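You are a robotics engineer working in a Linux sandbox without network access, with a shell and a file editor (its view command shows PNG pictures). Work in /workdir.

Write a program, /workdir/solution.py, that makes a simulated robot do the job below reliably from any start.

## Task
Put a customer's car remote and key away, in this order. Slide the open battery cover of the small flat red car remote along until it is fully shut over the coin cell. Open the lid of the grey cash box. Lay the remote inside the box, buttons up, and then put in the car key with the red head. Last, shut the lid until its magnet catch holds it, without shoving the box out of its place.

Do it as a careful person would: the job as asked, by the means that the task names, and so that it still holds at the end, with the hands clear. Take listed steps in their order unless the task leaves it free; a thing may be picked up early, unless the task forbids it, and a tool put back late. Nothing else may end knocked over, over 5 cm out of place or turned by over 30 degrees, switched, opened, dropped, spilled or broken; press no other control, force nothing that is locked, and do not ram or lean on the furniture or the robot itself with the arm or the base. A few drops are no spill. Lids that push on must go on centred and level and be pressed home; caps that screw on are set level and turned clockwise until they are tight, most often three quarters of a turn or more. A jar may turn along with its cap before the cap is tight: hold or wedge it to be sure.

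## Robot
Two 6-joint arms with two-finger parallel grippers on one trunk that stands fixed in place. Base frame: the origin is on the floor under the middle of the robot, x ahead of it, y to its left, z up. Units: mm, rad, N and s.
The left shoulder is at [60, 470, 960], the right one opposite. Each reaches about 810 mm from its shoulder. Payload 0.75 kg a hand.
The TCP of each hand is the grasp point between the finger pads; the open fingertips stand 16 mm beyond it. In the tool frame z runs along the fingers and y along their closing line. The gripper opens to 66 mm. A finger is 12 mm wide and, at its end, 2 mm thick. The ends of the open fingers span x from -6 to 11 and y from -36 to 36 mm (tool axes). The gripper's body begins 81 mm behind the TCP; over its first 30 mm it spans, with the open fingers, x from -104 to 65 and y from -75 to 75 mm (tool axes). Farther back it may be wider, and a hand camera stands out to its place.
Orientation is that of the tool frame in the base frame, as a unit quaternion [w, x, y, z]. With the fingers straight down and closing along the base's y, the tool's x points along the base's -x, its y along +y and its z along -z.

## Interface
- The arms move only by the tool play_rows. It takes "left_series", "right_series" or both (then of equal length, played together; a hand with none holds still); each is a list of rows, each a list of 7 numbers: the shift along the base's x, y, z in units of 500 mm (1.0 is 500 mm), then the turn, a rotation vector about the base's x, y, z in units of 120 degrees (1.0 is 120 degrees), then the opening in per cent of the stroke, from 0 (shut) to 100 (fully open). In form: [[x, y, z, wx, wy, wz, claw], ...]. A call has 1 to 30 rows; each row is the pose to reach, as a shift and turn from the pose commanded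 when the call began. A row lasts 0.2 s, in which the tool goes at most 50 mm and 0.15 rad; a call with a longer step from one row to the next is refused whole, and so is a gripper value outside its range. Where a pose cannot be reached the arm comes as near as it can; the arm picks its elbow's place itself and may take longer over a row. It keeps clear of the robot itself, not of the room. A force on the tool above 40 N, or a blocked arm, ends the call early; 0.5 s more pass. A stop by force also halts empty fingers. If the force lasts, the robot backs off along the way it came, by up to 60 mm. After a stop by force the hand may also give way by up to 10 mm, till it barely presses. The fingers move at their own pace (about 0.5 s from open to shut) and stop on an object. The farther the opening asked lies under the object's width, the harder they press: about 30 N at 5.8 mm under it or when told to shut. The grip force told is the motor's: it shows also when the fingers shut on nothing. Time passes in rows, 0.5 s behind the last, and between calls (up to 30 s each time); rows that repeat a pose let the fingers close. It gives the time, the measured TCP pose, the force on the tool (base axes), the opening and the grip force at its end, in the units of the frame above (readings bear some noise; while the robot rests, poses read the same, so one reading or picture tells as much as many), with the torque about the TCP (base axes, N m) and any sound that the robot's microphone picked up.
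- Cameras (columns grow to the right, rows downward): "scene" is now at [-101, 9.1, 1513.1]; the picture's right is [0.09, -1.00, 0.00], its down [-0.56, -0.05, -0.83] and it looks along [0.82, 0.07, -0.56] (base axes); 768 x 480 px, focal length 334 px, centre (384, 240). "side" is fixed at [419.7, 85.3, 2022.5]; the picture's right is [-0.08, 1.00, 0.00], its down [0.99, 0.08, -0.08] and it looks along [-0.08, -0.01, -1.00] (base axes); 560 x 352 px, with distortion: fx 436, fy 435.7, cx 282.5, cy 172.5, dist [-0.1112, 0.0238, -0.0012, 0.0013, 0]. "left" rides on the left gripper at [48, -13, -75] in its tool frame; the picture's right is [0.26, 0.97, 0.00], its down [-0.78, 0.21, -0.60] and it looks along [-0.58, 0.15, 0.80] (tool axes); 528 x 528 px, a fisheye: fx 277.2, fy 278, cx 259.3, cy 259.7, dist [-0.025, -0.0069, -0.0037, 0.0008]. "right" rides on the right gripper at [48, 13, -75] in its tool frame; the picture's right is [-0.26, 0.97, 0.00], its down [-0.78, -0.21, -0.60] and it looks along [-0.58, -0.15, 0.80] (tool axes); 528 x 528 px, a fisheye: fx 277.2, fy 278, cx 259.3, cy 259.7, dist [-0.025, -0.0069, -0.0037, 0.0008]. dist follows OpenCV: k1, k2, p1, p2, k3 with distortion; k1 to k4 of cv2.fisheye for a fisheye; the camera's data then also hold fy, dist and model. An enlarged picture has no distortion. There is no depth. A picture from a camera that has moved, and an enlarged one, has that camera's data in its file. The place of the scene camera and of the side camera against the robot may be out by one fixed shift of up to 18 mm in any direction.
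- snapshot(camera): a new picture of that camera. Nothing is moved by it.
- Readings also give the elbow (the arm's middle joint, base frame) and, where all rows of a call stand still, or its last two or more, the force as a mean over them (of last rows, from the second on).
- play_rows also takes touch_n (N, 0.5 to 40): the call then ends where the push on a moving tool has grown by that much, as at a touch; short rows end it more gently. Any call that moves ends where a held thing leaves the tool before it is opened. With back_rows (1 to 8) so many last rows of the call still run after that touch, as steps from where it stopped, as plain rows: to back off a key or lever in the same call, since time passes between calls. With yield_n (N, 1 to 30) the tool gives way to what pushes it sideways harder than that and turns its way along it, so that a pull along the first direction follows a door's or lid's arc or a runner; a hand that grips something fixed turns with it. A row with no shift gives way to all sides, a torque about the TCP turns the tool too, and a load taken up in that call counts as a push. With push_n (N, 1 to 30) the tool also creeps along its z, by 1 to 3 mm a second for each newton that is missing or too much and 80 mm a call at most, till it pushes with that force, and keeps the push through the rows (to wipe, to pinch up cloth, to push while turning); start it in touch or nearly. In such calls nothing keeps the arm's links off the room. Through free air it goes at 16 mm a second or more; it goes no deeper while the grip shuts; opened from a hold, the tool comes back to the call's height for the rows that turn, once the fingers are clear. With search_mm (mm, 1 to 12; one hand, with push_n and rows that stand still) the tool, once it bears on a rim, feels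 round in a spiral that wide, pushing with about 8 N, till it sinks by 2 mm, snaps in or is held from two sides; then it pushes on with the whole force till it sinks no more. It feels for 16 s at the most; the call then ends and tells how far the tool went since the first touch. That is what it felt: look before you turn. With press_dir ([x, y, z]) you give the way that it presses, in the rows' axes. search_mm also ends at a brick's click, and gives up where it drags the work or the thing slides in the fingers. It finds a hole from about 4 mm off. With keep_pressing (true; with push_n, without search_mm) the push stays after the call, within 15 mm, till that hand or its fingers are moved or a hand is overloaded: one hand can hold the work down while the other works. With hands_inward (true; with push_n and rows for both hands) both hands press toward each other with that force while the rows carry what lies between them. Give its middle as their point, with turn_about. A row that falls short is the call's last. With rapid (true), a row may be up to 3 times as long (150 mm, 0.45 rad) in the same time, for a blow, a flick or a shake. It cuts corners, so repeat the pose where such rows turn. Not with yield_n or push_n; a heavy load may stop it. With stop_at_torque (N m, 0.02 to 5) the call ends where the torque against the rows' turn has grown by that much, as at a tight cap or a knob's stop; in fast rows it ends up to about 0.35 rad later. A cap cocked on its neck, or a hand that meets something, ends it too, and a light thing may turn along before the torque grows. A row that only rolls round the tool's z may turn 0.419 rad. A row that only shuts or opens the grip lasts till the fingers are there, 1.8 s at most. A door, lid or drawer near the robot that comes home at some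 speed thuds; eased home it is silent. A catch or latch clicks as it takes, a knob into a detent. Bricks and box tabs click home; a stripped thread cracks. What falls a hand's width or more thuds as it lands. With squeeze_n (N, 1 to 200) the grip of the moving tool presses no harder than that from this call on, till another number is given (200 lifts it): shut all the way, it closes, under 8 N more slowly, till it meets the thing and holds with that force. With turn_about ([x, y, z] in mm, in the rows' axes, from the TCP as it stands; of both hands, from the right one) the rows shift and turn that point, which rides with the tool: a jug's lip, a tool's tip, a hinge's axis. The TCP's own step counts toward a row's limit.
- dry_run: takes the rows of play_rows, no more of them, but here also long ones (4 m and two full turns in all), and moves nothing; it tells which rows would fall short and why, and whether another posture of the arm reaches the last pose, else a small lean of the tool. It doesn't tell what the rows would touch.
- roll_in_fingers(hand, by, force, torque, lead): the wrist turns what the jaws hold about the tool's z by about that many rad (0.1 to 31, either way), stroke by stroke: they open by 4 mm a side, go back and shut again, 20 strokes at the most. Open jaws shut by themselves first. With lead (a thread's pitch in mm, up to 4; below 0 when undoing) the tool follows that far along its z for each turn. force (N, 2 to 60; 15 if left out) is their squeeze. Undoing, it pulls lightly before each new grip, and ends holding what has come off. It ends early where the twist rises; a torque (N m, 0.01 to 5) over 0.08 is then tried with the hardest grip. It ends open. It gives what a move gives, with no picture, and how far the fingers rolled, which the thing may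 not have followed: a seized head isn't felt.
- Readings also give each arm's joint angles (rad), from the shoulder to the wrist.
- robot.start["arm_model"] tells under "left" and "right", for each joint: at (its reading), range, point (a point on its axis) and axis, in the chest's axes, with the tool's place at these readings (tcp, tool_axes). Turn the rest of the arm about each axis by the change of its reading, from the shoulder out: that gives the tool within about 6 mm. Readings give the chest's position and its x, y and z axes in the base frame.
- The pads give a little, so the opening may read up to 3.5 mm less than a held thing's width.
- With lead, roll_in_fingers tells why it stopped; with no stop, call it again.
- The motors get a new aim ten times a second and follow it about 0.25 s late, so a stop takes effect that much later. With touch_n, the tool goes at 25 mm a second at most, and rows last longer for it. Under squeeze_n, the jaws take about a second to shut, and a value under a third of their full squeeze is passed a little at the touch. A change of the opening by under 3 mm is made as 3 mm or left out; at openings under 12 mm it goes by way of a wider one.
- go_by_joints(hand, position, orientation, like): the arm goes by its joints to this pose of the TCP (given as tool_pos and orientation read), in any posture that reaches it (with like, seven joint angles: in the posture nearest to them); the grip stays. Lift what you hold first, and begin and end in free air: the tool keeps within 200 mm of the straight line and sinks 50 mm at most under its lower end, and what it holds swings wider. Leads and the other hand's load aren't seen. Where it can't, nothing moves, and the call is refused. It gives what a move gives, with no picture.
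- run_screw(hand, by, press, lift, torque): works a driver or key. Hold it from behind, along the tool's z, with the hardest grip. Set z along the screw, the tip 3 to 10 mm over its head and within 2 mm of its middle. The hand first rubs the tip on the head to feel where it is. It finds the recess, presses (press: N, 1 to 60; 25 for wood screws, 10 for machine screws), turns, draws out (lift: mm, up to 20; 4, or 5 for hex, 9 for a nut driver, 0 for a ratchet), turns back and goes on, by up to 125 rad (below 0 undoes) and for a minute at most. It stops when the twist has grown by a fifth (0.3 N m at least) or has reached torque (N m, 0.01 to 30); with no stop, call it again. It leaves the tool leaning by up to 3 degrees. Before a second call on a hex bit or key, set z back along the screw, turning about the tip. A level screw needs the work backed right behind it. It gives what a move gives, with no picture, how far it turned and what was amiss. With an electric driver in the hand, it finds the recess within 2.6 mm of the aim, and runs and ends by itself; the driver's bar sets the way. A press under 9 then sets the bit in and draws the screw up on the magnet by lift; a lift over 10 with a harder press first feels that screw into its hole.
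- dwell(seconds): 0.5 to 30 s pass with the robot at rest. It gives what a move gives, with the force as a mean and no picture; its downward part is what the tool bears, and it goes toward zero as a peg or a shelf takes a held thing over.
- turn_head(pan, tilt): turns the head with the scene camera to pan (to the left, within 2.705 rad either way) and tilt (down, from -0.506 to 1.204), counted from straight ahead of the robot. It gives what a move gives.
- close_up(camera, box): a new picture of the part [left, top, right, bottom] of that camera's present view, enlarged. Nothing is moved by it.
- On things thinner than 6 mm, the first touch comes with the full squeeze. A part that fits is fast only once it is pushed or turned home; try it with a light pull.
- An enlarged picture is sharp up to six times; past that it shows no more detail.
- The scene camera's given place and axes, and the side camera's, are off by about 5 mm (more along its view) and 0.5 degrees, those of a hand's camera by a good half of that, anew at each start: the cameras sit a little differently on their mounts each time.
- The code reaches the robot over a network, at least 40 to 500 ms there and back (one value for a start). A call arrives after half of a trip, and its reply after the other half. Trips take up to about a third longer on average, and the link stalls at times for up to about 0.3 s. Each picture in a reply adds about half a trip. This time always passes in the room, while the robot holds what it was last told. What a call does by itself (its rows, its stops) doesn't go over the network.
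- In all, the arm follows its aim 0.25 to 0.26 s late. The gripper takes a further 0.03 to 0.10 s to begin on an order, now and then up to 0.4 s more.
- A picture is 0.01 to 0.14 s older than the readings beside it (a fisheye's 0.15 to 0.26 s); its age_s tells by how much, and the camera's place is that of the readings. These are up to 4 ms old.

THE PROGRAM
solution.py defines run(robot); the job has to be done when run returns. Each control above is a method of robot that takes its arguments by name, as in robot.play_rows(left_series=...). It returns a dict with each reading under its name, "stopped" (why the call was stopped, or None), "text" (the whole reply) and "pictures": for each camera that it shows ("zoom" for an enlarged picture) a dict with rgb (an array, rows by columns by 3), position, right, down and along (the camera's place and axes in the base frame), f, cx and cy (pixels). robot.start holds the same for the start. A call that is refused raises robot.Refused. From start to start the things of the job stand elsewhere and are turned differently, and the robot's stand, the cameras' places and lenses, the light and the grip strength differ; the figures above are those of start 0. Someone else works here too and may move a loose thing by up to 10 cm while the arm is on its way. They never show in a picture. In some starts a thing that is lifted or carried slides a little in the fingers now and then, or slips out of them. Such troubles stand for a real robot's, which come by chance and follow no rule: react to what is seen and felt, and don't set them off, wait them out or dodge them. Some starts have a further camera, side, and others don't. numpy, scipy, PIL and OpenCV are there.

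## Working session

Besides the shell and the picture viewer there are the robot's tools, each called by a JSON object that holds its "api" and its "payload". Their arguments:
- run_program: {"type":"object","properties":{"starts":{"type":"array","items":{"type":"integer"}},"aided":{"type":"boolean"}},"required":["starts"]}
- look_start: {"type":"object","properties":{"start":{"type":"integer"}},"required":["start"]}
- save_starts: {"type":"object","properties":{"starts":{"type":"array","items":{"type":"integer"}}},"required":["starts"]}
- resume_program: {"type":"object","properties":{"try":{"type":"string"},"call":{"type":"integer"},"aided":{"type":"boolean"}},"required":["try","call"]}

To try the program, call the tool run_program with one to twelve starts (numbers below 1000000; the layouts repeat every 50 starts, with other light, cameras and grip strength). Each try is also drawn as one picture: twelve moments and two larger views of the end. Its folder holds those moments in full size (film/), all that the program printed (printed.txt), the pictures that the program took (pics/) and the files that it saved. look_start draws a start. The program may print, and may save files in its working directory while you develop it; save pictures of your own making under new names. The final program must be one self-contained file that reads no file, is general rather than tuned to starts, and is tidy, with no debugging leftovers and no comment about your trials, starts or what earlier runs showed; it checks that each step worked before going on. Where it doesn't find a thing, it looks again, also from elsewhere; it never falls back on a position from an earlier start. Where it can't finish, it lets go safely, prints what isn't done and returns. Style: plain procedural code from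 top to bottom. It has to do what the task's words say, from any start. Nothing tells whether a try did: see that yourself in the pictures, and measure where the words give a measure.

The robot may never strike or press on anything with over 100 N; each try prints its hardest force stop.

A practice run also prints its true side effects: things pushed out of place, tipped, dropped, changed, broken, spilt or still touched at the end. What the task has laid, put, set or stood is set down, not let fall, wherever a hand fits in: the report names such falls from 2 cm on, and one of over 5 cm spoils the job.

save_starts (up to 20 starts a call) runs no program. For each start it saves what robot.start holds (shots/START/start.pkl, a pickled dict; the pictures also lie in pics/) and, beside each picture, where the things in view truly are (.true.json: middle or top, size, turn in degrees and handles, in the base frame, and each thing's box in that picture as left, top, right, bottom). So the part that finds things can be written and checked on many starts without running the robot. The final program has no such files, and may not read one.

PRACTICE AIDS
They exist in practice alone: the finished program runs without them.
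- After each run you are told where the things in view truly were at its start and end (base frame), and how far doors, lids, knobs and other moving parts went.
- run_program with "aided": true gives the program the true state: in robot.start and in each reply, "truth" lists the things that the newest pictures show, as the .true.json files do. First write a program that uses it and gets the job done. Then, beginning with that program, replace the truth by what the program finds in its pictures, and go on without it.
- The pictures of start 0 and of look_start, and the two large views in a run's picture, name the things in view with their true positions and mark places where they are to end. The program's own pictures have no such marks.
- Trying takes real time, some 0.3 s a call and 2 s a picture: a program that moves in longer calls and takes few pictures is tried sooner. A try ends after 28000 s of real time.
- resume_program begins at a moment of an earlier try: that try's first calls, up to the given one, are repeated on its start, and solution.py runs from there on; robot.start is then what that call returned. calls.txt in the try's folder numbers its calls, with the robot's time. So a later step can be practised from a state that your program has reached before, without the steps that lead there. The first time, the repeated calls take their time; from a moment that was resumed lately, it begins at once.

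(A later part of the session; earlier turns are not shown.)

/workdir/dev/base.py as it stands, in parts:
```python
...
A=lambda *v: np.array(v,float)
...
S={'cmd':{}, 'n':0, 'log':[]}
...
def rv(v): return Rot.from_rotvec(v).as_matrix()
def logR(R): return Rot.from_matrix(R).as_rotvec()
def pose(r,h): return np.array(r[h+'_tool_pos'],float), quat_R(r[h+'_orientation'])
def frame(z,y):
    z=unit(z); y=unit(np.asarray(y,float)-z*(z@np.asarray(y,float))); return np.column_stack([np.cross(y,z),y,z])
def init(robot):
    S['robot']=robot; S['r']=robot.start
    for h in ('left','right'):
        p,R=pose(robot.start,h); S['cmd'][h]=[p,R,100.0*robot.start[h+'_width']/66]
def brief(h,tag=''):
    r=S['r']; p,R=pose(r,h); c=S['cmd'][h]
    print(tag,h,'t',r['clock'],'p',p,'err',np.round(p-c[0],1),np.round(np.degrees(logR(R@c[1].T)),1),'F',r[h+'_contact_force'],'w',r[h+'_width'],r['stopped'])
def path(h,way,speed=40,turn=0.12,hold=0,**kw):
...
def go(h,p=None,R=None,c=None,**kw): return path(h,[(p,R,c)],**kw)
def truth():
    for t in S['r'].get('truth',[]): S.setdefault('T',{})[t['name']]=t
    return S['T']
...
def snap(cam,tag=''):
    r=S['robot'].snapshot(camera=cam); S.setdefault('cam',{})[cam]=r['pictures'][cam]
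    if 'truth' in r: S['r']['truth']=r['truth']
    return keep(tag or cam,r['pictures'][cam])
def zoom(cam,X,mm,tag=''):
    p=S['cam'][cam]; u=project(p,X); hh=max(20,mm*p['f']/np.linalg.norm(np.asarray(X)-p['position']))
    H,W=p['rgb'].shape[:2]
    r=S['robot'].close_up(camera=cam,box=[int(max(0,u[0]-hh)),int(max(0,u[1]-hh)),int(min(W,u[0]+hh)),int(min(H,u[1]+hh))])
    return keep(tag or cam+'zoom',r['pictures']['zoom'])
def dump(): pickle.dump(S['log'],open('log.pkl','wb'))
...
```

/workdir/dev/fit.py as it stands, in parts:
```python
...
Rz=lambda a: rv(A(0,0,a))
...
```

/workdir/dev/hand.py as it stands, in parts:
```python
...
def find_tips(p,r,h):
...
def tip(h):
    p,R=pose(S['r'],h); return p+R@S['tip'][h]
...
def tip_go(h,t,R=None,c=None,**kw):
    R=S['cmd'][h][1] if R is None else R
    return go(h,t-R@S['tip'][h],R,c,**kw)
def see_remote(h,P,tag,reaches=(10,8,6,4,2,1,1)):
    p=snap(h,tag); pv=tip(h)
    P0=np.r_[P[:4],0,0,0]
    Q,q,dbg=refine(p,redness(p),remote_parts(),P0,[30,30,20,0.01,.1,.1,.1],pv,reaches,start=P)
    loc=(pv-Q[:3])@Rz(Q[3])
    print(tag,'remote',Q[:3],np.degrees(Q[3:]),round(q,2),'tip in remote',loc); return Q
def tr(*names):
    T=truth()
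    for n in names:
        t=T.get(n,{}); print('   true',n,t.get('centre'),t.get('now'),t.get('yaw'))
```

View /workdir/v/m.png

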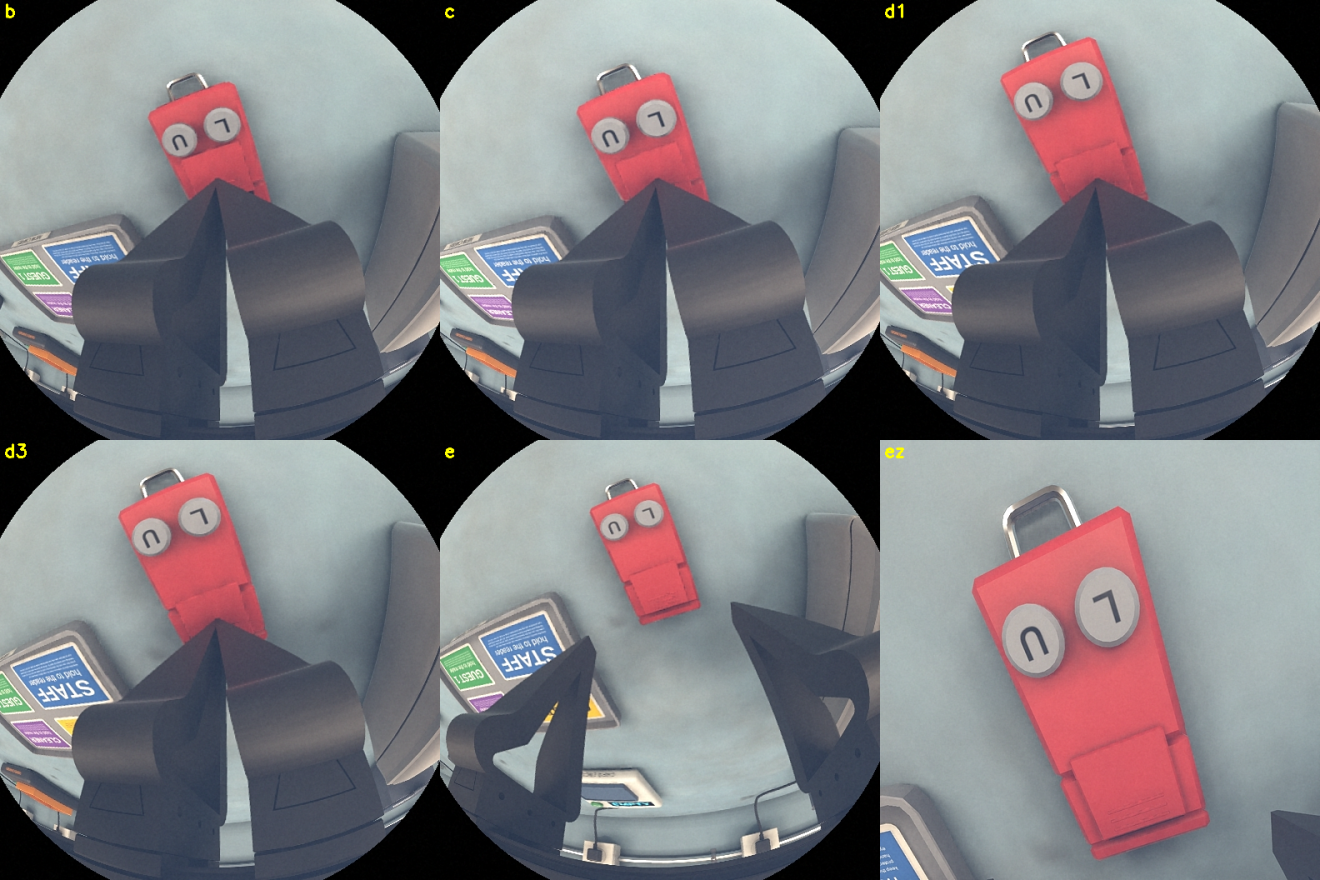

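```bash
cd /workdir; cat > dev/e4.py <<'E'
def sync(h): S['cmd'][h][0]=pose(S['r'],h)[0]
def run(robot):
    init(robot); T=truth(); h='right'
    find_tips(robot.start['pictures'][h],robot.start,h)
    t=T['red car remote']; P=A(*t['centre'][:2],880,np.radians(t['yaw']),0,0,0); ey=Rz(P[3])[:,1]; ex=Rz(P[3])[:,0]
    if ey[1]<0: R=frame((0,0,-1),-ey); sg=-1
    else: R=frame((0,0,-1),ey); sg=1
    tip_go(h,P[:3]+A(0,0,140),R); tip_go(h,P[:3]+A(0,0,60),hold=3,speed=20)
    P=see_remote(h,P,'a')
    def down(t,zs,c=None):
        for z in zs:
            go(h,S['cmd'][h][0]+t+A(0,0,z)-tip(h),c=c,hold=2,speed=8); print('down',z,tip(h)-t-A(0,0,z))
    down(P[:3],(38,20),0); P=see_remote(h,P,'b',(3,2,1,1))
    go(h,hold=4,push_n=5); sync(h); P=see_remote(h,P,'c',(3,2,1,1))
    go(h,S['cmd'][h][0]+ey*21,speed=2,push_n=5); brief(h,'slide'); sync(h)
    P=see_remote(h,P,'d',(8,4,2,1,1)); tr('red car remote','red car remote battery cover')
    if S['r']['clock'] and T['red car remote']['centre'][0]==446 or abs(T['red car remote']['centre'][0]-446)<8:
      for f in (12,20,28):
        go(h,hold=6,push_n=f,keep_pressing=True); brief(h,'press'); sync(h)
        go(h,S['cmd'][h][0]+ey*7,speed=1,push_n=f); brief(h,'slide'); sync(h); print([l for l in S['r']['text'].split('\n') if 'sound' in l or 'click' in l])
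        P=see_remote(h,P,'d%d'%f,(8,4,2,1,1)); tr('red car remote','red car remote battery cover')
    else:
        go(h,S['cmd'][h][0]+A(0,0,70),speed=15); 
        R=rv(-ex*np.radians(9))@R
        tip_go(h,P[:3]+ey*22+A(0,0,50),R,c=75,hold=3); P=see_remote(h,P,'p0')
        down(P[:3]+ey*22,(30,17)); P=see_remote(h,P,'p1',(3,2,1,1))
        go(h,hold=4,push_n=3); sync(h); P=see_remote(h,P,'p2',(3,2,1,1)); brief(h)
        for c in (60,50,42,35):
            go(h,c=c,hold=2); brief(h); print(S['r'][h+'_grip_force'],[l for l in S['r']['text'].split('\n') if 'sound' in l or 'click' in l]); P=see_remote(h,P,'p%d'%c,(6,3,2,1,1)); tr('red car remote','red car remote battery cover')
        go(h,c=75,hold=2)
    go(h,S['cmd'][h][0]+A(0,0,60),speed=10); go(h,c=100,hold=3); brief(h,'up')
    P=see_remote(h,P,'e');tr('red car remote','red car remote battery cover')
    zoom(h,P[:3],50,'ez')
    dump()
E
cat dev/base.py dev/fit.py dev/hand.py dev/e4.py > solution.py
```

```text
(no output)
```

{"api": "run_program", "payload": {"starts": [6,4], "aided": true}}

```text
start 6: the program ran to its end; ended at 29 s after 23 calls; force stops 1, the hardest at 40 N; side effects: none; picture: runs/009_start6/film.png
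truly, at the start (base frame, mm): red car remote battery cover middle [445.0, -147.0, 894.0], slid to 24.0 (shut 0.0, open 24.0); cash box lid middle [518.0, 80.0, 956.0], turned to -0.0 degrees (shut 0.0, open 105.0); red car remote middle [446.0, -147.0, 886.0], turned -84.0 degrees; car key middle [399.0, 161.0, 883.0], turned 99.0 degrees; blister pack middle [451.0, 429.0, 884.0], turned -88.0 degrees; blister pack middle [450.0, 519.0, 884.0], turned -87.0 degrees; blister pack middle [451.0, 609.0, 884.0], turned -91.0 degrees; access card middle [497.0, -372.0, 883.0], turned -91.0 degrees; battery pack middle [520.0, -620.0, 906.0], turned -82.0 degrees; card tray middle [530.0, -320.0, 886.0], turned -90.0 degrees; access card middle [563.0, -372.0, 883.0], turned -89.0 degrees; access card middle [497.0, -268.0, 883.0], turned -91.0 degrees; battery pack middle [510.0, -730.0, 906.0], turned -95.0 degrees; red car remote unlock button middle [423.0, -159.0, 896.0], slid to -0.0 (shut 0.0, open 2.0); access card middle [563.0, -268.0, 883.0], turned -90.0 degrees; red car remote lock button middle [421.0, -140.0, 896.0], slid to -0.0 (shut 0.0, open 2.0)
truly, at the end (base frame, mm): red car remote battery cover middle [490.0, -136.0, 894.0], slid to 11.9 (shut 0.0, open 24.0); cash box lid middle [518.0, 80.0, 956.0], turned to -0.0 degrees (shut 0.0, open 105.0); red car remote middle [480.0, -137.0, 886.0], turned -86.0 degrees; car key middle [399.0, 161.0, 883.0], turned 99.0 degrees; red car remote unlock button middle [457.0, -148.0, 896.0], slid to -0.0 (shut 0.0, open 2.0); coin cell middle [502.0, -135.0, 890.0], turned -85.0 degrees; red car remote lock button middle [455.0, -129.0, 896.0], slid to -0.0 (shut 0.0, open 2.0); access card middle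 [497.0, -268.0, 883.0], turned -91.0 degrees; access card middle [563.0, -268.0, 883.0], turned -90.0 degrees; card tray middle [530.0, -320.0, 886.0], turned -90.0 degrees; electronics bench cards drawer middle [426.0, -100.0, 758.0], slid to 0.0 (shut 0.0, open 330.0); cash box middle [520.0, 80.0, 906.0], turned -90.0 degrees; access card middle [497.0, -372.0, 883.0], turned -91.0 degrees; access card middle [563.0, -372.0, 883.0], turned -89.0 degrees; blister pack middle [451.0, 429.0, 884.0], turned -88.0 degrees; blister pack middle [450.0, 519.0, 884.0], turned -87.0 degrees
truly, parts that move: red car remote battery cover slides from 0 (shut) to 24 (open) mm: 24 at the start, 2.4 to 24 on the way, 11.9 at the end; cash box lid turns from 0 (shut) to 105 (open) degrees: -0 at the start, -0 to -0 on the way, -0 at the end; red car remote unlock button slides from 0 (shut) to 2 (open) mm: -0 at the start, -0 to -0 on the way, -0 at the end; red car remote lock button slides from 0 (shut) to 2 (open) mm: -0 at the start, -0 to -0 on the way, -0 at the end; electronics bench cards drawer slides from 0 (shut) to 330 (open) mm: 0 at the start, 0 to 0 on the way, 0 at the end
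30.22]
c remote [ 446.61 -153.49  879.94] [-84.02  -0.77  -0.74   0.64] 0.7 tip in remote [ 1.1   1.06 16.9 ]
slide right t 12.9 p [ 468.1 -151.1  911.3] err [ 0.9  0.6 -0.6] [-0.3 -0.8  0.2] F [-15.5, -11.7, 9.9] w 0.0 None
d remote [ 448.   -151.56  882.79] [-84.02  -0.03   1.17   0.16] 0.73 tip in remote [ 2.16 21.8  13.48]
   true red car remote [447.0, -146.0, 886.0] None -84.0
   true red car remote battery cover [466.0, -144.0, 894.0] 3.3 None
press right t 15.0 p [ 469.5 -150.1  911.2] err [ 1.4  1.  -0.1] [-0.  -1.2  0.2] F [-4.8, -2.8, 15.3] w 0.0 None
slide right t 16.9 p [ 474.9 -147.7  911.1] err [-1.6  1.7 -0.1] [ 0.4 -1.4  0.3] F [-16.5, -10.6, 15.7] w 0.0 None
[]
d12 remote [ 450.23 -152.83  868.7 ] [-84.04  -1.8   -3.83   1.1 ] 0.54 tip in remote [-2.18 27.01 27.39]
   true red car remote [454.0, -142.0, 886.0] None -84.0
   true red car remote battery cover [474.0, -140.0, 894.0] 3.2 None
press right t 19.0 p [ 477.6 -146.9  910.9] err [ 2.7  0.8 -0.2] [ 0.9 -2.1  0.3] F [-4.4, -1.4, 24.8] w 0.0 None
slide right t 21.0 p [ 482.3 -145.6  910.5] err [-2.3  0.6 -0.4] [ 1.1 -2.4  0.4] F [-20.7, -13.1, 25.8] w 0.0 None
[]
d20 remote [ 457.55 -149.6   870.25] [-84.04  -1.47  -3.48   0.76] 0.53 tip in remote [-1.21 27.24 25.27]
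   true red car remote [461.0, -140.0, 886.0] None -84.0
   true red car remote battery cover [481.0, -138.0, 894.0] 2.6 None
press right t 23.1 p [ 487.  -143.3  910.3] err [ 4.7  2.3 -0.2] [ 2.  -3.5  0.4] F [-3.9, -1.8, 36.7] w 0.0 None
STOP stopped in row 4 (right hand): the force on the tool passed its limit at 40 N (the readings are from after the stop); the commanded pose is now the measured one
slide right t 24.4 p [ 488.6 -142.5  911.3] err [0. 0. 0.] [0. 0. 0.] F [10.7, 8.5, 3.5] w 0.0 stopped in row 4 (right hand): the force on the tool passed its limit at 40 N (the readings are from after the stop); the commanded pose is now the measured one
[]
d28 remote [ 457.43 -143.87  881.35] [-84.05   0.52   1.45   1.11] 0.23 tip in remote [ 1.84 33.72 15.03]
   true red car remote [481.0, -135.0, 886.0] None -86.0
   true red car remote battery cover [492.0, -135.0, 894.0] 11.5 None
up right t 28.5 p [ 488.4 -143.6  957.2] err [ -0.2  -1.1 -14.1] [-1.   1.2 -0.1] F [4.6, 3.7, 2.5] w 66.0 None
e remote [ 465.69 -150.61  880.87] [-84.08  -6.56  -1.82   2.1 ] 0.44 tip in remote [-4.43 25.56 61.36]
   true red car remote [480.0, -137.0, 886.0] None -86.0
   true red car remote battery cover [490.0, -136.0, 894.0] 11.9 None

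start 4: the program ran to its end; ended at 35 s after 31 calls; force stops 0; side effects: none; picture: runs/009_start4/film.png
truly, at the start (base frame, mm): red car remote battery cover middle [399.0, -168.0, 894.0], slid to 24.0 (shut 0.0, open 24.0); cash box lid middle [412.0, 14.0, 956.0], turned to -0.0 degrees (shut 0.0, open 105.0); red car remote middle [398.0, -169.0, 886.0], turned 153.0 degrees; cash box top [413.0, 16.0, 884.0], turned -20.0 degrees; car key middle [501.0, 225.0, 883.0], turned 71.0 degrees; blister pack middle [450.0, 469.0, 884.0], turned -87.0 degrees; blister pack middle [451.0, 559.0, 884.0], turned -91.0 degrees; blister pack middle [451.0, 379.0, 884.0], turned -88.0 degrees; access card middle [497.0, -422.0, 883.0], turned -91.0 degrees; access card middle [497.0, -318.0, 883.0], turned -91.0 degrees; card tray middle [530.0, -370.0, 886.0], turned -90.0 degrees; access card middle [563.0, -422.0, 883.0], turned -89.0 degrees; battery pack middle [520.0, -670.0, 906.0], turned -82.0 degrees; coin cell middle [388.0, -189.0, 890.0], turned 153.0 degrees; access card middle [563.0, -318.0, 883.0], turned -90.0 degrees; red car remote lock button middle [418.0, -152.0, 896.0], slid to -0.0 (shut 0.0, open 2.0)
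truly, at the end (base frame, mm): red car remote battery cover middle [388.0, -187.0, 894.0], slid to 3.9 (shut 0.0, open 24.0); cash box lid middle [412.0, 14.0, 956.0], turned to -0.0 degrees (shut 0.0, open 105.0); red car remote middle [396.0, -170.0, 886.0], turned 152.0 degrees; cash box top [413.0, 16.0, 884.0], turned -20.0 degrees; car key middle [501.0, 225.0, 883.0], turned 71.0 degrees; red car remote lock button middle [416.0, -153.0, 896.0], slid to -0.0 (shut 0.0, open 2.0); red car remote unlock button middle [399.0, -145.0, 896.0], slid to -0.0 (shut 0.0, open 2.0); access card middle [497.0, -318.0, 883.0], turned -91.0 degrees; electronics bench cards drawer middle [426.0, -150.0, 758.0], slid to 0.0 (shut 0.0, open 330.0); cash box middle [413.0, 16.0, 906.0], turned -20.0 degrees; access card middle [563.0, -318.0, 883.0], turned -90.0 degrees; card tray middle [530.0, -370.0, 886.0], turned -90.0 degrees; access card middle [497.0, -422.0, 883.0], turned -91.0 degrees; access card middle [563.0, -422.0, 883.0], turned -89.0 degrees; blister pack middle [450.0, 469.0, 884.0], turned -87.0 degrees; blister pack middle [451.0, 559.0, 884.0], turned -91.0 degrees
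truly, parts that move: red car remote battery cover slides from 0 (shut) to 24 (open) mm: 24 at the start, 3.9 to 24 on the way, 3.9 at the end; cash box lid turns from 0 (shut) to 105 (open) degrees: -0 at the start, -0 to -0 on the way, -0 at the end; red car remote lock button slides from 0 (shut) to 2 (open) mm: -0 at the start, -0 to -0 on the way, -0 at the end; red car remote unlock button slides from 0 (shut) to 2 (open) mm: -0 at the start, -0 to -0 on the way, -0 at the end; electronics bench cards drawer slides from 0 (shut) to 330 (open) mm: 0 at the start, 0 to 0 on the way, 0 at the end
.7  911.2] err [0.1 1.4 0. ] [-0.7 -0.5 -0.1] F [12.2, 10.6, 11.0] w 0.0 None
d remote [ 398.19 -163.61  879.01] [153.14  -0.79  -0.75  -3.2 ] 0.72 tip in remote [-0.75 18.82 14.54]
   true red car remote [399.0, -168.0, 886.0] None 152.0
   true red car remote battery cover [390.0, -184.0, 894.0] 3.9 None
p0 remote [ 396.5  -165.93  880.57] [153.17  -0.95  -0.68  -3.11] 0.72 tip in remote [ 1.92 22.6  34.44]
down 30 [-0.4  -0.92  2.45]
down 17 [1.5  0.49 9.77]
p1 remote [ 396.44 -166.43  879.82] [153.2   -1.61  -0.52  -3.25] 0.77 tip in remote [-0.87 20.42 27.52]
p2 remote [ 396.52 -167.2   879.22] [153.24  -2.88  -0.75  -3.41] 0.74 tip in remote [-0.94 18.29 23.64]
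 right t 22.0 p [ 389.8 -187.3  920.3] err [0. 0. 0.] [-1.  -0.5 -0.3] F [1.9, 1.3, 6.6] w 49.4 None
 right t 23.7 p [ 388.9 -186.8  919.7] err [-0.9  0.5 -0.6] [-0.7 -0.3 -0.2] F [0.9, 1.4, 6.5] w 39.5 None
0.1 []
p60 remote [ 396.44 -166.8   879.74] [153.27  -2.11  -0.62  -3.23] 0.78 tip in remote [-0.03 18.53 22.54]
   true red car remote [396.0, -170.0, 886.0] None 152.0
   true red car remote battery cover [388.0, -187.0, 894.0] 3.9 None
 right t 25.4 p [ 389. -187.  918.] err [-0.8  0.3 -2.3] [-0.6 -0.4 -0.2] F [2.6, 3.5, 6.0] w 33.5 None
0.1 []
p50 remote [ 396.76 -165.92  878.19] [153.3   -1.34   0.49  -2.97] 0.7 tip in remote [-0.32 19.56 22.39]
   true red car remote [396.0, -170.0, 886.0] None 152.0
   true red car remote battery cover [388.0, -187.0, 894.0] 3.9 None
 right t 27.2 p [ 389.  -187.1  917.5] err [-0.8  0.2 -2.8] [-0.6 -0.4 -0.3] F [1.5, 2.0, 5.0] w 27.5 None
0.0 []
p42 remote [ 396.7  -165.83  878.37] [153.33  -1.36   0.44  -2.96] 0.69 tip in remote [-0.46 19.69 21.71]
   true red car remote [396.0, -170.0, 886.0] None 152.0
   true red car remote battery cover [388.0, -187.0, 894.0] 3.9 None
 right t 28.9 p [ 388.6 -187.2  917. ] err [-1.2  0.1 -3.3] [-0.7 -0.4 -0.3] F [1.2, 1.1, 3.6] w 23.5 None
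0.1 []
p35 remote [ 396.74 -165.91  878.58] [153.36  -1.44   0.37  -2.96] 0.68 tip in remote [-0.08 19.95 20.99]
   true red car remote [396.0, -170.0, 886.0] None 152.0
   true red car remote battery cover [388.0, -187.0, 894.0] 3.9 None
up right t 34.4 p [ 387.7 -187.8  961.8] err [ -2.1  -0.5 -18.5] [-1.9  1.4  0. ] F [2.2, 3.1, -6.6] w 66.0 None
e remote [ 396.74 -165.09  879.83] [153.39  -0.69  -0.06  -2.99] 0.84 tip in remote [ 0.45 22.21 64.5 ]
   true red car remote [396.0, -170.0, 886.0] None 152.0
   true red car remote battery cover [388.0, -187.0, 894.0] 3.9 None
```

```bash
cd /workdir; cat > dev/kin.py <<'E'
SH={'left':A(60,470,960),'right':A(60,-470,960)}
Ry=lambda a: rv(A(0,a,0))
def ik(h,p,R):
    W=p-200*R[:,2]-SH[h]; az=np.arctan2(W[1],W[0]); r=np.hypot(W[0],W[1]); d=np.hypot(r,W[2]); L1,L2=305.9,300.
    if d>L1+L2: return None
    b=np.arctan2(r,W[2]); a1=b-np.arccos((L1**2+d*d-L2**2)/(2*L1*d)); a2=b+np.arccos((L2**2+d*d-L1**2)/(2*L2*d))
    M=(Rz(az)@Ry(a2)).T@R
    q5=np.arccos(np.clip(M[2,2],-1,1)); q4=np.arctan2(M[1,2],M[0,2]); q6=np.arctan2(M[2,1],-M[2,0]); s=1 if h=='right' else -1
    return A(s*az,a1-0.196,a2-a1+0.196,s*q4,q5,s*q6)
def joints(h): return np.delete(np.array(S['r'][h+'_joint angles']),2)
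def jerr(h,tag):
    c=S['cmd'][h]; r=S['r']; p,R=pose(r,h); q=ik(h,p,R); qc=ik(h,c[0],c[1])
    print(f"{tag:14s} t{r['clock']:5.1f} e",np.round(p-c[0],1),'q',np.round(q[:3]*1000).astype(int),'dq',np.round((q-qc)*1000).astype(int),'F',np.round(r[h+'_contact_force']).astype(int))
E
cat > dev/e5.py <<'E'
def run(robot):
    init(robot); h='right'
    R=frame((0,0,-1),(0,1,0))
    go(h,A(400,-200,1050),R,hold=3); jerr(h,'start'); print(joints(h),ik(h,*pose(S['r'],h)))
    def st(d,sp,waits=0):
        go(h,S['cmd'][h][0]+d,speed=sp); jerr(h,f'{d} v{sp}')
        for i in range(waits): go(h,hold=4); jerr(h,'  wait')
    st((0,0,-60),20,2); st((0,0,-20),5,1); st((0,0,-20),20,1)
    st((0,0,50),15,4); st((0,0,-20),8,2); st((0,0,-20),8,1); st((0,0,-10),2,1)
    st((0,0,50),5,2); st((0,0,-50),5,1)
    st((30,0,0),5,1); st((-30,0,0),5,1); st((0,30,0),5,1); st((0,-30,0),5,1)
    st((0,0,100),30,1)
E
cat dev/base.py dev/fit.py dev/kin.py dev/e5.py > solution.py
```

```text
(no output)
```

{"api": "run_program", "payload": {"starts": [4]}}

```text
start 4: the program ran to its end; ended at 60 s after 35 calls; force stops 0; side effects: none; picture: runs/010_start4/film.png
truly, at the start (base frame, mm): red car remote battery cover middle [399.0, -168.0, 894.0], slid to 24.0 (shut 0.0, open 24.0); cash box lid middle [412.0, 14.0, 956.0], turned to -0.0 degrees (shut 0.0, open 105.0); red car remote middle [398.0, -169.0, 886.0], turned 153.0 degrees; cash box top [413.0, 16.0, 884.0], turned -20.0 degrees; car key middle [501.0, 225.0, 883.0], turned 71.0 degrees; blister pack middle [450.0, 469.0, 884.0], turned -87.0 degrees; blister pack middle [451.0, 559.0, 884.0], turned -91.0 degrees; blister pack middle [451.0, 379.0, 884.0], turned -88.0 degrees; access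 card middle [497.0, -422.0, 883.0], turned -91.0 degrees; access card middle [497.0, -318.0, 883.0], turned -91.0 degrees; card tray middle [530.0, -370.0, 886.0], turned -90.0 degrees; access card middle [563.0, -422.0, 883.0], turned -89.0 degrees; battery pack middle [520.0, -670.0, 906.0], turned -82.0 degrees; coin cell middle [388.0, -189.0, 890.0], turned 153.0 degrees; access card middle [563.0, -318.0, 883.0], turned -90.0 degrees; red car remote lock button middle [418.0, -152.0, 896.0], slid to -0.0 (shut 0.0, open 2.0)
truly, at the end (base frame, mm): red car remote battery cover middle [399.0, -168.0, 894.0], slid to 24.0 (shut 0.0, open 24.0); cash box lid middle [412.0, 14.0, 956.0], turned to -0.0 degrees (shut 0.0, open 105.0); red car remote middle [398.0, -169.0, 886.0], turned 153.0 degrees; car key middle [501.0, 225.0, 883.0], turned 71.0 degrees; coin cell middle [388.0, -189.0, 890.0], turned 153.0 degrees; red car remote lock button middle [418.0, -152.0, 896.0], slid to -0.0 (shut 0.0, open 2.0); red car remote unlock button middle [401.0, -143.0, 896.0], slid to -0.0 (shut 0.0, open 2.0); access card middle [497.0, -318.0, 883.0], turned -91.0 degrees; access card middle [563.0, -318.0, 883.0], turned -90.0 degrees; card tray middle [530.0, -370.0, 886.0], turned -90.0 degrees; cash box middle [413.0, 16.0, 906.0], turned -20.0 degrees; electronics bench cards drawer middle [426.0, -150.0, 758.0], slid to 0.0 (shut 0.0, open 330.0); access card middle [497.0, -422.0, 883.0], turned -91.0 degrees; blister pack middle [450.0, 469.0, 884.0], turned -87.0 degrees; access card middle [563.0, -422.0, 883.0], turned -89.0 degrees; blister pack middle [451.0, 559.0, 884.0], turned -91.0 degrees
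truly, parts that move: red car remote battery cover slides from 0 (shut) to 24 (open) mm: 24 at the start, 24 to 24 on the way, 24 at the end; cash box lid turns from 0 (shut) to 105 (open) degrees: -0 at the start, -0 to -0 on the way, -0 at the end; red car remote lock button slides from 0 (shut) to 2 (open) mm: -0 at the start, -0 to -0 on the way, -0 at the end; red car remote unlock button slides from 0 (shut) to 2 (open) mm: -0 at the start, -0 to -0 on the way, -0 at the end; electronics bench cards drawer slides from 0 (shut) to 330 (open) mm: 0 at the start, 0 to 0 on the way, 0 at the end
 [ 675  287 1439] dq [ 4 21 19 -7 -7  3] F [-1 -2 -8]
  wait         t 18.0 e [ -2.2  -1.  -14.3] q [ 675  285 1439] dq [ 4 20 20 -6 -9  3] F [-1 -1 -6]
  wait         t 19.7 e [ -2.2  -0.8 -13.7] q [ 676  285 1437] dq [ 5 20 18 -6 -7  3] F [ 0  0 -6]
  wait         t 21.3 e [ -2.1  -0.7 -13.2] q [ 676  285 1435] dq [ 5 20 15 -6 -5  3] F [ 2  1 -5]
(0, 0, -20) v8 t 22.6 e [-1.2  0.2 -5.5] q [ 676  286 1475] dq [ 5 11  3 -6  1  2] F [9 7 5]
  wait         t 24.3 e [-1.4  0.  -5.9] q [ 676  285 1477] dq [ 5 10  5 -6  0  2] F [8 6 5]
  wait         t 25.9 e [-1.5  0.  -6. ] q [ 676  285 1478] dq [ 5 10  6 -6 -1  2] F [7 5 3]
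(0, 0, -20) v8 t 27.2 e [-1.6 -0.2 -0.5] q [ 676  285 1527] dq [ 5 -4  7 -7 -3  3] F [5 3 6]
  wait         t 28.9 e [-2.  -0.3 -1.1] q [ 676  286 1528] dq [ 5 -3  9 -6 -3  3] F [4 3 5]
(0, 0, -10) v2 t 30.6 e [-1.6  0.   1.9] q [ 677  289 1547] dq [ 6 -8  6 -8 -1  4] F [3 2 6]
  wait         t 32.2 e [-1.7 -0.2  1.4] q [ 677  289 1549] dq [ 6 -8  8 -8 -3  4] F [2 1 5]
(0, 0, 50) v5  t 34.9 e [ -2.6  -1.2 -16.6] q [ 676  287 1443] dq [  5  22  24  -8 -11   4] F [-2 -2 -8]
  wait         t 36.6 e [ -2.4  -1.  -15.6] q [ 677  288 1439] dq [ 5 23 20 -8 -8  5] F [-3 -3 -8]
  wait         t 38.3 e [ -2.2  -0.8 -15. ] q [ 676  287 1437] dq [ 5 22 18 -7 -7  4] F [-1 -1 -6]
(0, 0, -50) v5 t 40.9 e [-1.7 -0.4  2.6] q [ 676  289 1546] dq [ 5 -9  4 -7  2  3] F [2 2 7]
  wait         t 42.6 e [-1.8 -0.6  1.8] q [ 677  289 1547] dq [ 5 -8  6 -9  1  4] F [3 2 6]
(30, 0, 0) v5  t 44.5 e [-4.5 -0.2 -2.4] q [ 639  368 1442] dq [  9  -9  22  -8 -10   7] F [-16 -10  -4]
  wait         t 46.1 e [-4.1 -0.1 -2.2] q [ 639  369 1440] dq [ 8 -7 19 -8 -9  8] F [-15  -8  -3]
(-30, 0, 0) v5 t 48.0 e [ -0.7  -1.2 -15. ] q [ 674  330 1545] dq [ 3 32  3 -8 -1  3] F [17 13  1]
  wait         t 49.7 e [ -1.2  -1.3 -15. ] q [ 674  328 1547] dq [ 3 31  6 -8 -2  4] F [15 11  0]
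(0, 30, 0) v5  t 51.6 e [-2.6 -3.2 -2.8] q [ 725  352 1468] dq [  2  -9  23  -8 -11   2] F [-13 -11  -4]
  wait         t 53.2 e [-2.4 -2.4 -2.6] q [ 726  354 1464] dq [ 3 -7 19 -8 -9  3] F [-11 -11  -3]
(0, -30, 0) v5 t 55.3 e [ -1.9   0.  -14. ] q [ 678  328 1544] dq [ 6 31  2 -8  2  7] F [15 13  1]
  wait         t 56.9 e [ -2.1  -0.5 -14. ] q [ 677  327 1546] dq [ 6 29  5 -8  1  6] F [14 12  1]
(0, 0, 100) v30 t 58.4 e [  0.1   0.9 -19.3] q [ 677  290 1281] dq [  5  30  20  -9 -11   5] F [ 0  1 -9]
  wait         t 60.1 e [  0.2   0.8 -17.6] q [ 676  288 1278] dq [ 5 28 18 -8 -9  5] F [ 1  0 -8]
```

```bash
cd /workdir; d=$(ls -d runs/*|tail -1); head -20 $d/printed.txt
```

```text
start          t  2.8 e [-3.  -3.1 -2. ] q [ 671  250 1280] dq [ 0 -9 20 -3 -1 -4] F [-14 -12  -6]
[ 0.67  0.25  1.28 -0.    1.62  0.67] [ 0.67  0.25  1.28 -0.    1.62  0.67]
(0, 0, -60) v20 t  4.1 e [-1.  -1.4  3.7] q [ 671  260 1448] dq [  0 -10   1  -3   5  -2] F [3 1 7]
  wait         t  5.8 e [-1.5 -1.5  2.3] q [ 672  261 1451] dq [ 1 -9  5 -3  4 -3] F [3 1 6]
  wait         t  7.5 e [-1.6 -1.6  1.8] q [ 672  261 1453] dq [ 1 -9  7 -3  2 -3] F [2 0 5]
(0, 0, -20) v5 t  8.9 e [-1.  -1.2  3. ] q [ 673  272 1500] dq [ 2 -9  4 -5  2  1] F [2 2 7]
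  wait         t 10.6 e [-1.3 -1.   2. ] q [ 674  273 1502] dq [ 3 -8  5 -7  1  3] F [1 0 6]
(0, 0, -20) v20 t 11.5 e [-1.1 -0.9  2.9] q [ 674  288 1545] dq [ 2 -9  4 -5  2  2] F [3 0 6]
  wait         t 13.2 e [-1.3 -0.8  1.7] q [ 675  290 1547] dq [ 4 -8  6 -7  0  3] F [1 1 6]
(0, 0, 50) v15 t 14.7 e [ -2.2  -1.3 -16.1] q [ 675  287 1442] dq [  4  22  23  -7 -11   3] F [-2 -1 -9]
  wait         t 16.3 e [ -2.2  -1.2 -15. ] q [ 675  287 1439] dq [ 4 21 19 -7 -7  3] F [-1 -2 -8]
  wait         t 18.0 e [ -2.2  -1.  -14.3] q [ 675  285 1439] dq [ 4 20 20 -6 -9  3] F [-1 -1 -6]
  wait         t 19.7 e [ -2.2  -0.8 -13.7] q [ 676  285 1437] dq [ 5 20 18 -6 -7  3] F [ 0  0 -6]
  wait         t 21.3 e [ -2.1  -0.7 -13.2] q [ 676  285 1435] dq [ 5 20 15 -6 -5  3] F [ 2  1 -5]
(0, 0, -20) v8 t 22.6 e [-1.2  0.2 -5.5] q [ 676  286 1475] dq [ 5 11  3 -6  1  2] F [9 7 5]
  wait         t 24.3 e [-1.4  0.  -5.9] q [ 676  285 1477] dq [ 5 10  5 -6  0  2] F [8 6 5]
  wait         t 25.9 e [-1.5  0.  -6. ] q [ 676  285 1478] dq [ 5 10  6 -6 -1  2] F [7 5 3]
(0, 0, -20) v8 t 27.2 e [-1.6 -0.2 -0.5] q [ 676  285 1527] dq [ 5 -4  7 -7 -3  3] F [5 3 6]
  wait         t 28.9 e [-2.  -0.3 -1.1] q [ 676  286 1528] dq [ 5 -3  9 -6 -3  3] F [4 3 5]
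(0, 0, -10) v2 t 30.6 e [-1.6  0.   1.9] q [ 677  289 1547] dq [ 6 -8  6 -8 -1  4] F [3 2 6]
```

```bash
cd /workdir; cat > dev/mot.py <<'E'
SH={'left':A(60,470,960),'right':A(60,-470,960)}
L1,L2,L3=305.9,300.,200.
STIFF=A(150,150,270,40,40,20)*1000
Ry=lambda a: rv(A(0,a,0))
def ik(h,p,R,near=None):
    W=p-L3*R[:,2]-SH[h]; az=np.arctan2(W[1],W[0]); r=np.hypot(W[0],W[1]); d=min(np.hypot(r,W[2]),L1+L2-0.05)
    b=np.arctan2(r,W[2]); a1=b-np.arccos((L1**2+d*d-L2**2)/(2*L1*d)); a2=b+np.arccos((L2**2+d*d-L1**2)/(2*L2*d))
    M=(Rz(az)@Ry(a2)).T@R
    return A(az,a1,a2-a1,np.arctan2(M[1,2],M[0,2]),np.arccos(np.clip(M[2,2],-1,1)),np.arctan2(M[2,1],-M[2,0]))
def fk(h,q):
    B=Rz(q[0]); R=B@Ry(q[1]+q[2])@Rz(q[3])@Ry(q[4])@Rz(q[5])
    return SH[h]+B@(L1*Ry(q[1])[:,2]+L2*Ry(q[1]+q[2])[:,2])+L3*R[:,2],R
def now_q(h): return ik(h,*pose(S['r'],h))
def lag_init():
    S['lag']={h:{'x':np.column_stack([A(0,10,12,0,0,0),A(4,17,9,5,6,4)])/1000,'P':np.array([np.diag(A(6,5)**2)/1e6]*6),'dir':np.zeros(6)} for h in SH}
def move(h,way,speed=25,turn=0.09,hold=1,press=None,free=True,**kw):
    """way: list of (tip position, R, claw); friction-compensated"""
    G=S['lag'][h]; p,R=pose(S['r'],h); off=S['tip'][h]; t=p+R@off; c=S['cmd'][h][2]; steps=[]
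    for u,Q,d in way:
        Q=R if Q is None else Q; d=c if d is None else d; u=t if u is None else np.asarray(u,float)
        w=logR(Q@R.T); n=max(1,int(np.ceil(max(np.linalg.norm(u-t)/speed,np.linalg.norm(w)/turn))))
        for i in range(1,n+1): steps.append((t+(u-t)*i/n,rv(w*i/n)@R,c+(d-c)*i/n))
        t,R,c=u,Q,d
    q0=q=now_q(h); rows=[]; s=G['dir'].copy(); run=np.zeros(6); ref=q.copy()
    for t,R,c in steps:
        q=ik(h,t-R@off,R); d=q-ref; m=np.abs(d)>0.0007
        run=np.where(m,np.where(np.sign(d)==s,run,0)+np.abs(d),run); s=np.where(m,np.sign(d),s); ref=np.where(m,q,ref)
        qc=q-G['x'][:,0]+s*G['x'][:,1]
        if press is not None:
            J=np.array([((lambda a,B:a+B@off)(*fk(h,q+1e-4*e))-(lambda a,B:a+B@off)(*fk(h,q)))/1e-4 for e in np.eye(6)])
            qc=qc+J@press/STIFF
        rows.append((*fk(h,qc),c))
    G['dir']=s
    path(h,rows,speed=48,turn=0.145,hold=hold,**kw)
    if free and press is None and not S['r']['stopped']:
        q1=now_q(h); dq=q1-qc
        for j in range(6):
            G['P'][j]+=np.diag([(0.01*np.abs(q1-q0)[[1,2,4,j]].sum())**2+1e-7,1e-7])
            if run[j]>0.012:
                H=A(1,-s[j]); K=G['P'][j]@H/(H@G['P'][j]@H+1e-6)
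                G['x'][j]+=K*(dq[j]-H@G['x'][j]); G['P'][j]-=np.outer(K,H@G['P'][j])
    S['aim']=S.get('aim',{}); S['aim'][h]=(t,R)
    return S['r']
def mv(h,t=None,R=None,c=None,tag='',**kw):
    if R is None and h in S.get('aim',{}): R=S['aim'][h][1]
    if t is None and h in S.get('aim',{}): t=S['aim'][h][0]
    move(h,[(t,R,c)],**kw)
    r=S['r']; print(f"{tag:8s}{r['clock']:5.1f} e",np.round(tip(h)-S['aim'][h][0],1),np.round(np.degrees(logR(pose(r,h)[1]@S['aim'][h][1].T)),1),'F',np.round(r[h+'_contact_force']).astype(int),'w',r[h+'_width'],r[h+'_grip_force'],[l for l in r['text'].split('\n') if 'sound' in l or 'click' in l or 'thud' in l] or '')
E
cat > dev/e6.py <<'E'
def run(robot):
    init(robot); lag_init(); T=truth(); h='right'
    for g in SH: find_tips(robot.start['pictures'][g],robot.start,g)
    t=T['red car remote']; P=A(*t['centre'][:2],880,np.radians(t['yaw']),0,0,0); ey=Rz(P[3])[:,1]; ex=Rz(P[3])[:,0]
    R=frame((0,0,-1),-ey if ey[1]<0 else ey)
    mv(h,P[:3]+A(0,0,140),R); mv(h,P[:3]+A(0,0,60))
    P=see_remote(h,P,'a'); ey=Rz(P[3])[:,1]; ex=Rz(P[3])[:,0]
    mv(h,P[:3]+A(0,0,35),c=0,speed=8); P=see_remote(h,P,'b',(3,2,1,1))
    mv(h,P[:3]+A(0,0,20),speed=5); mv(h,P[:3]+A(0,0,15),press=A(0,0,-5),speed=3,tag='press'); P=see_remote(h,P,'c',(3,2,1,1))
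    mv(h,P[:3]+A(0,0,15)+ey*22,press=A(0,0,-5),speed=3,tag='slide'); P=see_remote(h,P,'d',(8,4,2,1,1)); tr('red car remote','red car remote battery cover')
    mv(h,tip(h)+A(0,0,30),speed=10,tag='up')
    R=rv(P[4:7]).T@rv(-ex*np.radians(7))@R
    mv(h,P[:3]+ey*22+A(0,0,40),R,c=75); P=see_remote(h,P,'p0')
    mv(h,P[:3]+ey*22+A(0,0,20),speed=8); P=see_remote(h,P,'p1',(3,2,1,1))
    mv(h,P[:3]+ey*22+A(0,0,10),speed=3,press=A(0,0,-3)); P=see_remote(h,P,'p2',(3,2,1,1))
    for c in (60,52,46,40):
        go(h,c=c,hold=2); print(S['r'][h+'_width'],S['r'][h+'_grip_force'],[l for l in S['r']['text'].split('\n') if 'sound' in l or 'click' in l]); P=see_remote(h,P,'p%d'%c,(6,3,2,1,1)); tr('red car remote battery cover')
    go(h,c=75,hold=2)
    mv(h,tip(h)+A(0,0,50),speed=10,c=100,tag='up')
    P=see_remote(h,P,'e'); zoom(h,P[:3],50,'ez'); print(S['lag'][h]['x'].T*1000)
    mv(h,tip(h)+A(0,0,150))
    l=T['cash box lid']; B=A(*l['centre']); 
    for k,(d,z) in enumerate([((-40,-120,150),(0.3,0.4,-1)),((-130,-30,120),(0.6,0.4,-1)),((-20,-30,60),(0.3,0.6,-1)),((-140,-60,20),(0.6,0.6,-0.7))]):
        mv(h,B+d,frame(z,(0,1,0))); snap(h,'box%d'%k)
    mv(h,tip(h)+A(0,0,150))
    dump()
E
cat dev/base.py dev/fit.py dev/hand.py dev/mot.py dev/e6.py > solution.py
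```

```text
(no output)
```

{"api": "run_program", "payload": {"starts": [6], "aided": true}}

```text
start 6: the program ran to its end; ended at 42 s after 39 calls; force stops 1, the hardest at 40 N; side effects: none; picture: runs/011_start6/film.png
truly, at the start (base frame, mm): red car remote battery cover middle [445.0, -147.0, 894.0], slid to 24.0 (shut 0.0, open 24.0); cash box lid middle [518.0, 80.0, 956.0], turned to -0.0 degrees (shut 0.0, open 105.0); red car remote middle [446.0, -147.0, 886.0], turned -84.0 degrees; car key middle [399.0, 161.0, 883.0], turned 99.0 degrees; blister pack middle [451.0, 429.0, 884.0], turned -88.0 degrees; blister pack middle [450.0, 519.0, 884.0], turned -87.0 degrees; blister pack middle [451.0, 609.0, 884.0], turned -91.0 degrees; access card middle [497.0, -372.0, 883.0], turned -91.0 degrees; battery pack middle [520.0, -620.0, 906.0], turned -82.0 degrees; card tray middle [530.0, -320.0, 886.0], turned -90.0 degrees; access card middle [563.0, -372.0, 883.0], turned -89.0 degrees; access card middle [497.0, -268.0, 883.0], turned -91.0 degrees; battery pack middle [510.0, -730.0, 906.0], turned -95.0 degrees; red car remote unlock button middle [423.0, -159.0, 896.0], slid to -0.0 (shut 0.0, open 2.0); access card middle [563.0, -268.0, 883.0], turned -90.0 degrees; red car remote lock button middle [421.0, -140.0, 896.0], slid to -0.0 (shut 0.0, open 2.0)
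truly, at the end (base frame, mm): red car remote battery cover middle [479.0, -140.0, 894.0], slid to 0.0 (shut 0.0, open 24.0); cash box lid middle [518.0, 80.0, 956.0], turned to -0.0 degrees (shut 0.0, open 105.0); red car remote middle [457.0, -142.0, 886.0], turned -85.0 degrees; car key middle [399.0, 161.0, 883.0], turned 99.0 degrees; cash box middle [520.0, 80.0, 906.0], turned -90.0 degrees; blister pack middle [451.0, 429.0, 884.0], turned -88.0 degrees; blister pack middle [450.0, 519.0, 884.0], turned -87.0 degrees; blister pack middle [451.0, 609.0, 884.0], turned -91.0 degrees; red car remote lock button middle [432.0, -135.0, 896.0], slid to -0.0 (shut 0.0, open 2.0); red car remote unlock button middle [434.0, -154.0, 896.0], slid to -0.0 (shut 0.0, open 2.0); coin cell middle [480.0, -140.0, 890.0], turned -85.0 degrees; label printer print button middle [735.0, 64.0, 933.0], slid to -0.0 (shut 0.0, open 2.0); access card middle [497.0, -268.0, 883.0], turned -91.0 degrees; electronics bench cards drawer middle [426.0, -100.0, 758.0], slid to 0.0 (shut 0.0, open 330.0); label printer middle [750.0, 100.0, 922.0], turned -90.0 degrees
truly, parts that move: red car remote battery cover slides from 0 (shut) to 24 (open) mm: 24 at the start, -0 to 24 on the way, 0 at the end; cash box lid turns from 0 (shut) to 105 (open) degrees: -0 at the start, -0 to -0 on the way, -0 at the end; red car remote unlock button slides from 0 (shut) to 2 (open) mm: -0 at the start, -0 to -0 on the way, -0 at the end; red car remote lock button slides from 0 (shut) to 2 (open) mm: -0 at the start, -0 to -0 on the way, -0 at the end; electronics bench cards drawer slides from 0 (shut) to 330 (open) mm: 0 at the start, 0 to 0 on the way, 0 at the end; label printer print button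 slides from 0 (shut) to 2 (open) mm: -0 at the start, -0 to -0 on the way, -0 at the end; label printer lid turns from 0 (shut) to 100 (open) degrees: -0 at the start, -0 to -0 on the way, -0 at the end
9 
d remote [ 448.47 -152.17  882.46] [-84.02  -0.12   1.19   0.17] 0.72 tip in remote [ 1.35 19.31 13.9 ]
   true red car remote [448.0, -146.0, 886.0] None -84.0
   true red car remote battery cover [467.0, -144.0, 894.0] 3.5 None
up       14.3 e [-0.1 -1.9 -4.3] [-0.3 -0.   0. ] F [ 1  1 -8] w 0.0 18.6 
         15.5 e [ 0.9 -0.1  4.4] [ 0.3 -0.6  0.2] F [-20 -15  -5] w 49.0 0.0 
p0 remote [ 449.64 -154.24  879.73] [-84.03  -1.44  -2.25   1.  ] 0.81 tip in remote [-2.03 21.91 47.14]
         17.2 e [ 0.6 -0.5 -3.4] [-0.3  0.3 -0.1] F [3 4 7] w 49.0 0.0 
p1 remote [ 447.86 -153.84  879.53] [-84.04  -0.59  -1.2    0.6 ] 0.69 tip in remote [ 1.09 24.25 16.84]
         18.7 e [ 1.1 -0.6  2.9] [-0.  -0.1 -0.1] F [21 13  8] w 48.8 0.1 
p2 remote [ 448.13 -153.52  880.4 ] [-84.05  -1.29  -0.81   0.47] 0.71 tip in remote [ 0.98 22.69 12.07]
43.4 8.5 []
p60 remote [ 450.22 -152.67  880.43] [-84.05  -1.02  -0.99   0.56] 0.72 tip in remote [ 0.94 20.11 12.34]
   true red car remote battery cover [469.0, -144.0, 894.0] 4.0 None
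35.6 5.6 []
p52 remote [ 445.76 -152.74  880.18] [-84.06  -0.71  -0.96   0.67] 0.71 tip in remote [ 0.97 24.31 13.08]
   true red car remote battery cover [464.0, -144.0, 894.0] 4.0 None
33.6 11.0 []
p46 remote [ 444.28 -152.4   879.98] [-84.06  -0.47  -0.79   0.59] 0.7 tip in remote [ 0.69 25.07 13.29]
   true red car remote battery cover [464.0, -144.0, 894.0] 3.1 None
STOP stopped in row 1 (right hand): the force on the tool passed its limit at 40 N (the readings are from after the stop); the commanded pose is now the measured one
26.4 0.1 []
p40 remote [ 437.07 -149.38  877.81] [-84.05   7.43   6.66  -0.87] 0.38 tip in remote [ 3.19 32.1  19.75]
   true red car remote battery cover [479.0, -140.0, 894.0] -0.0 None
up       28.1 e [ 4.2  2.3 10.9] [ 1.  -1.4 -0.4] F [-22 -17  -6] w 66.0 0.0 
e remote [ 457.92 -149.34  880.04] [-84.06  -0.64  -1.77   0.97] 0.9 tip in remote [-0.87 15.58 79.23]
[[  2.53  28.24 -28.6   -5.55  17.83  -3.49]
 [  3.78  19.53  12.51   5.27   8.75   6.26]]
         29.5 e [ -1.4   1.3 -83.1] [ 1.  -0.6 -0.3] F [-7 -5 -1] w 66.0 0.0 
         33.9 e [  3.8  -6.9 -31.1] [-1.8  1.6 -0.4] F [-21 -20 -13] w 66.0 0.1 
         35.9 e [23.5 -4.6  5.5] [ 2.9  1.6 -6. ] F [-10 -19  -8] w 66.0 0.0 
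         37.8 e [-14.6   1.7  37.8] [ 2.7 -5.8  4.6] F [4 4 7] w 66.0 0.0 
         39.9 e [82.3 65.  49.9] [  6.2  -4.6 -12.5] F [13 24  1] w 66.0 0.1 
         42.1 e [-34.8 -28.5  -5. ] [1.1 1.6 4.2] F [16 26 12] w 66.0 0.1
```

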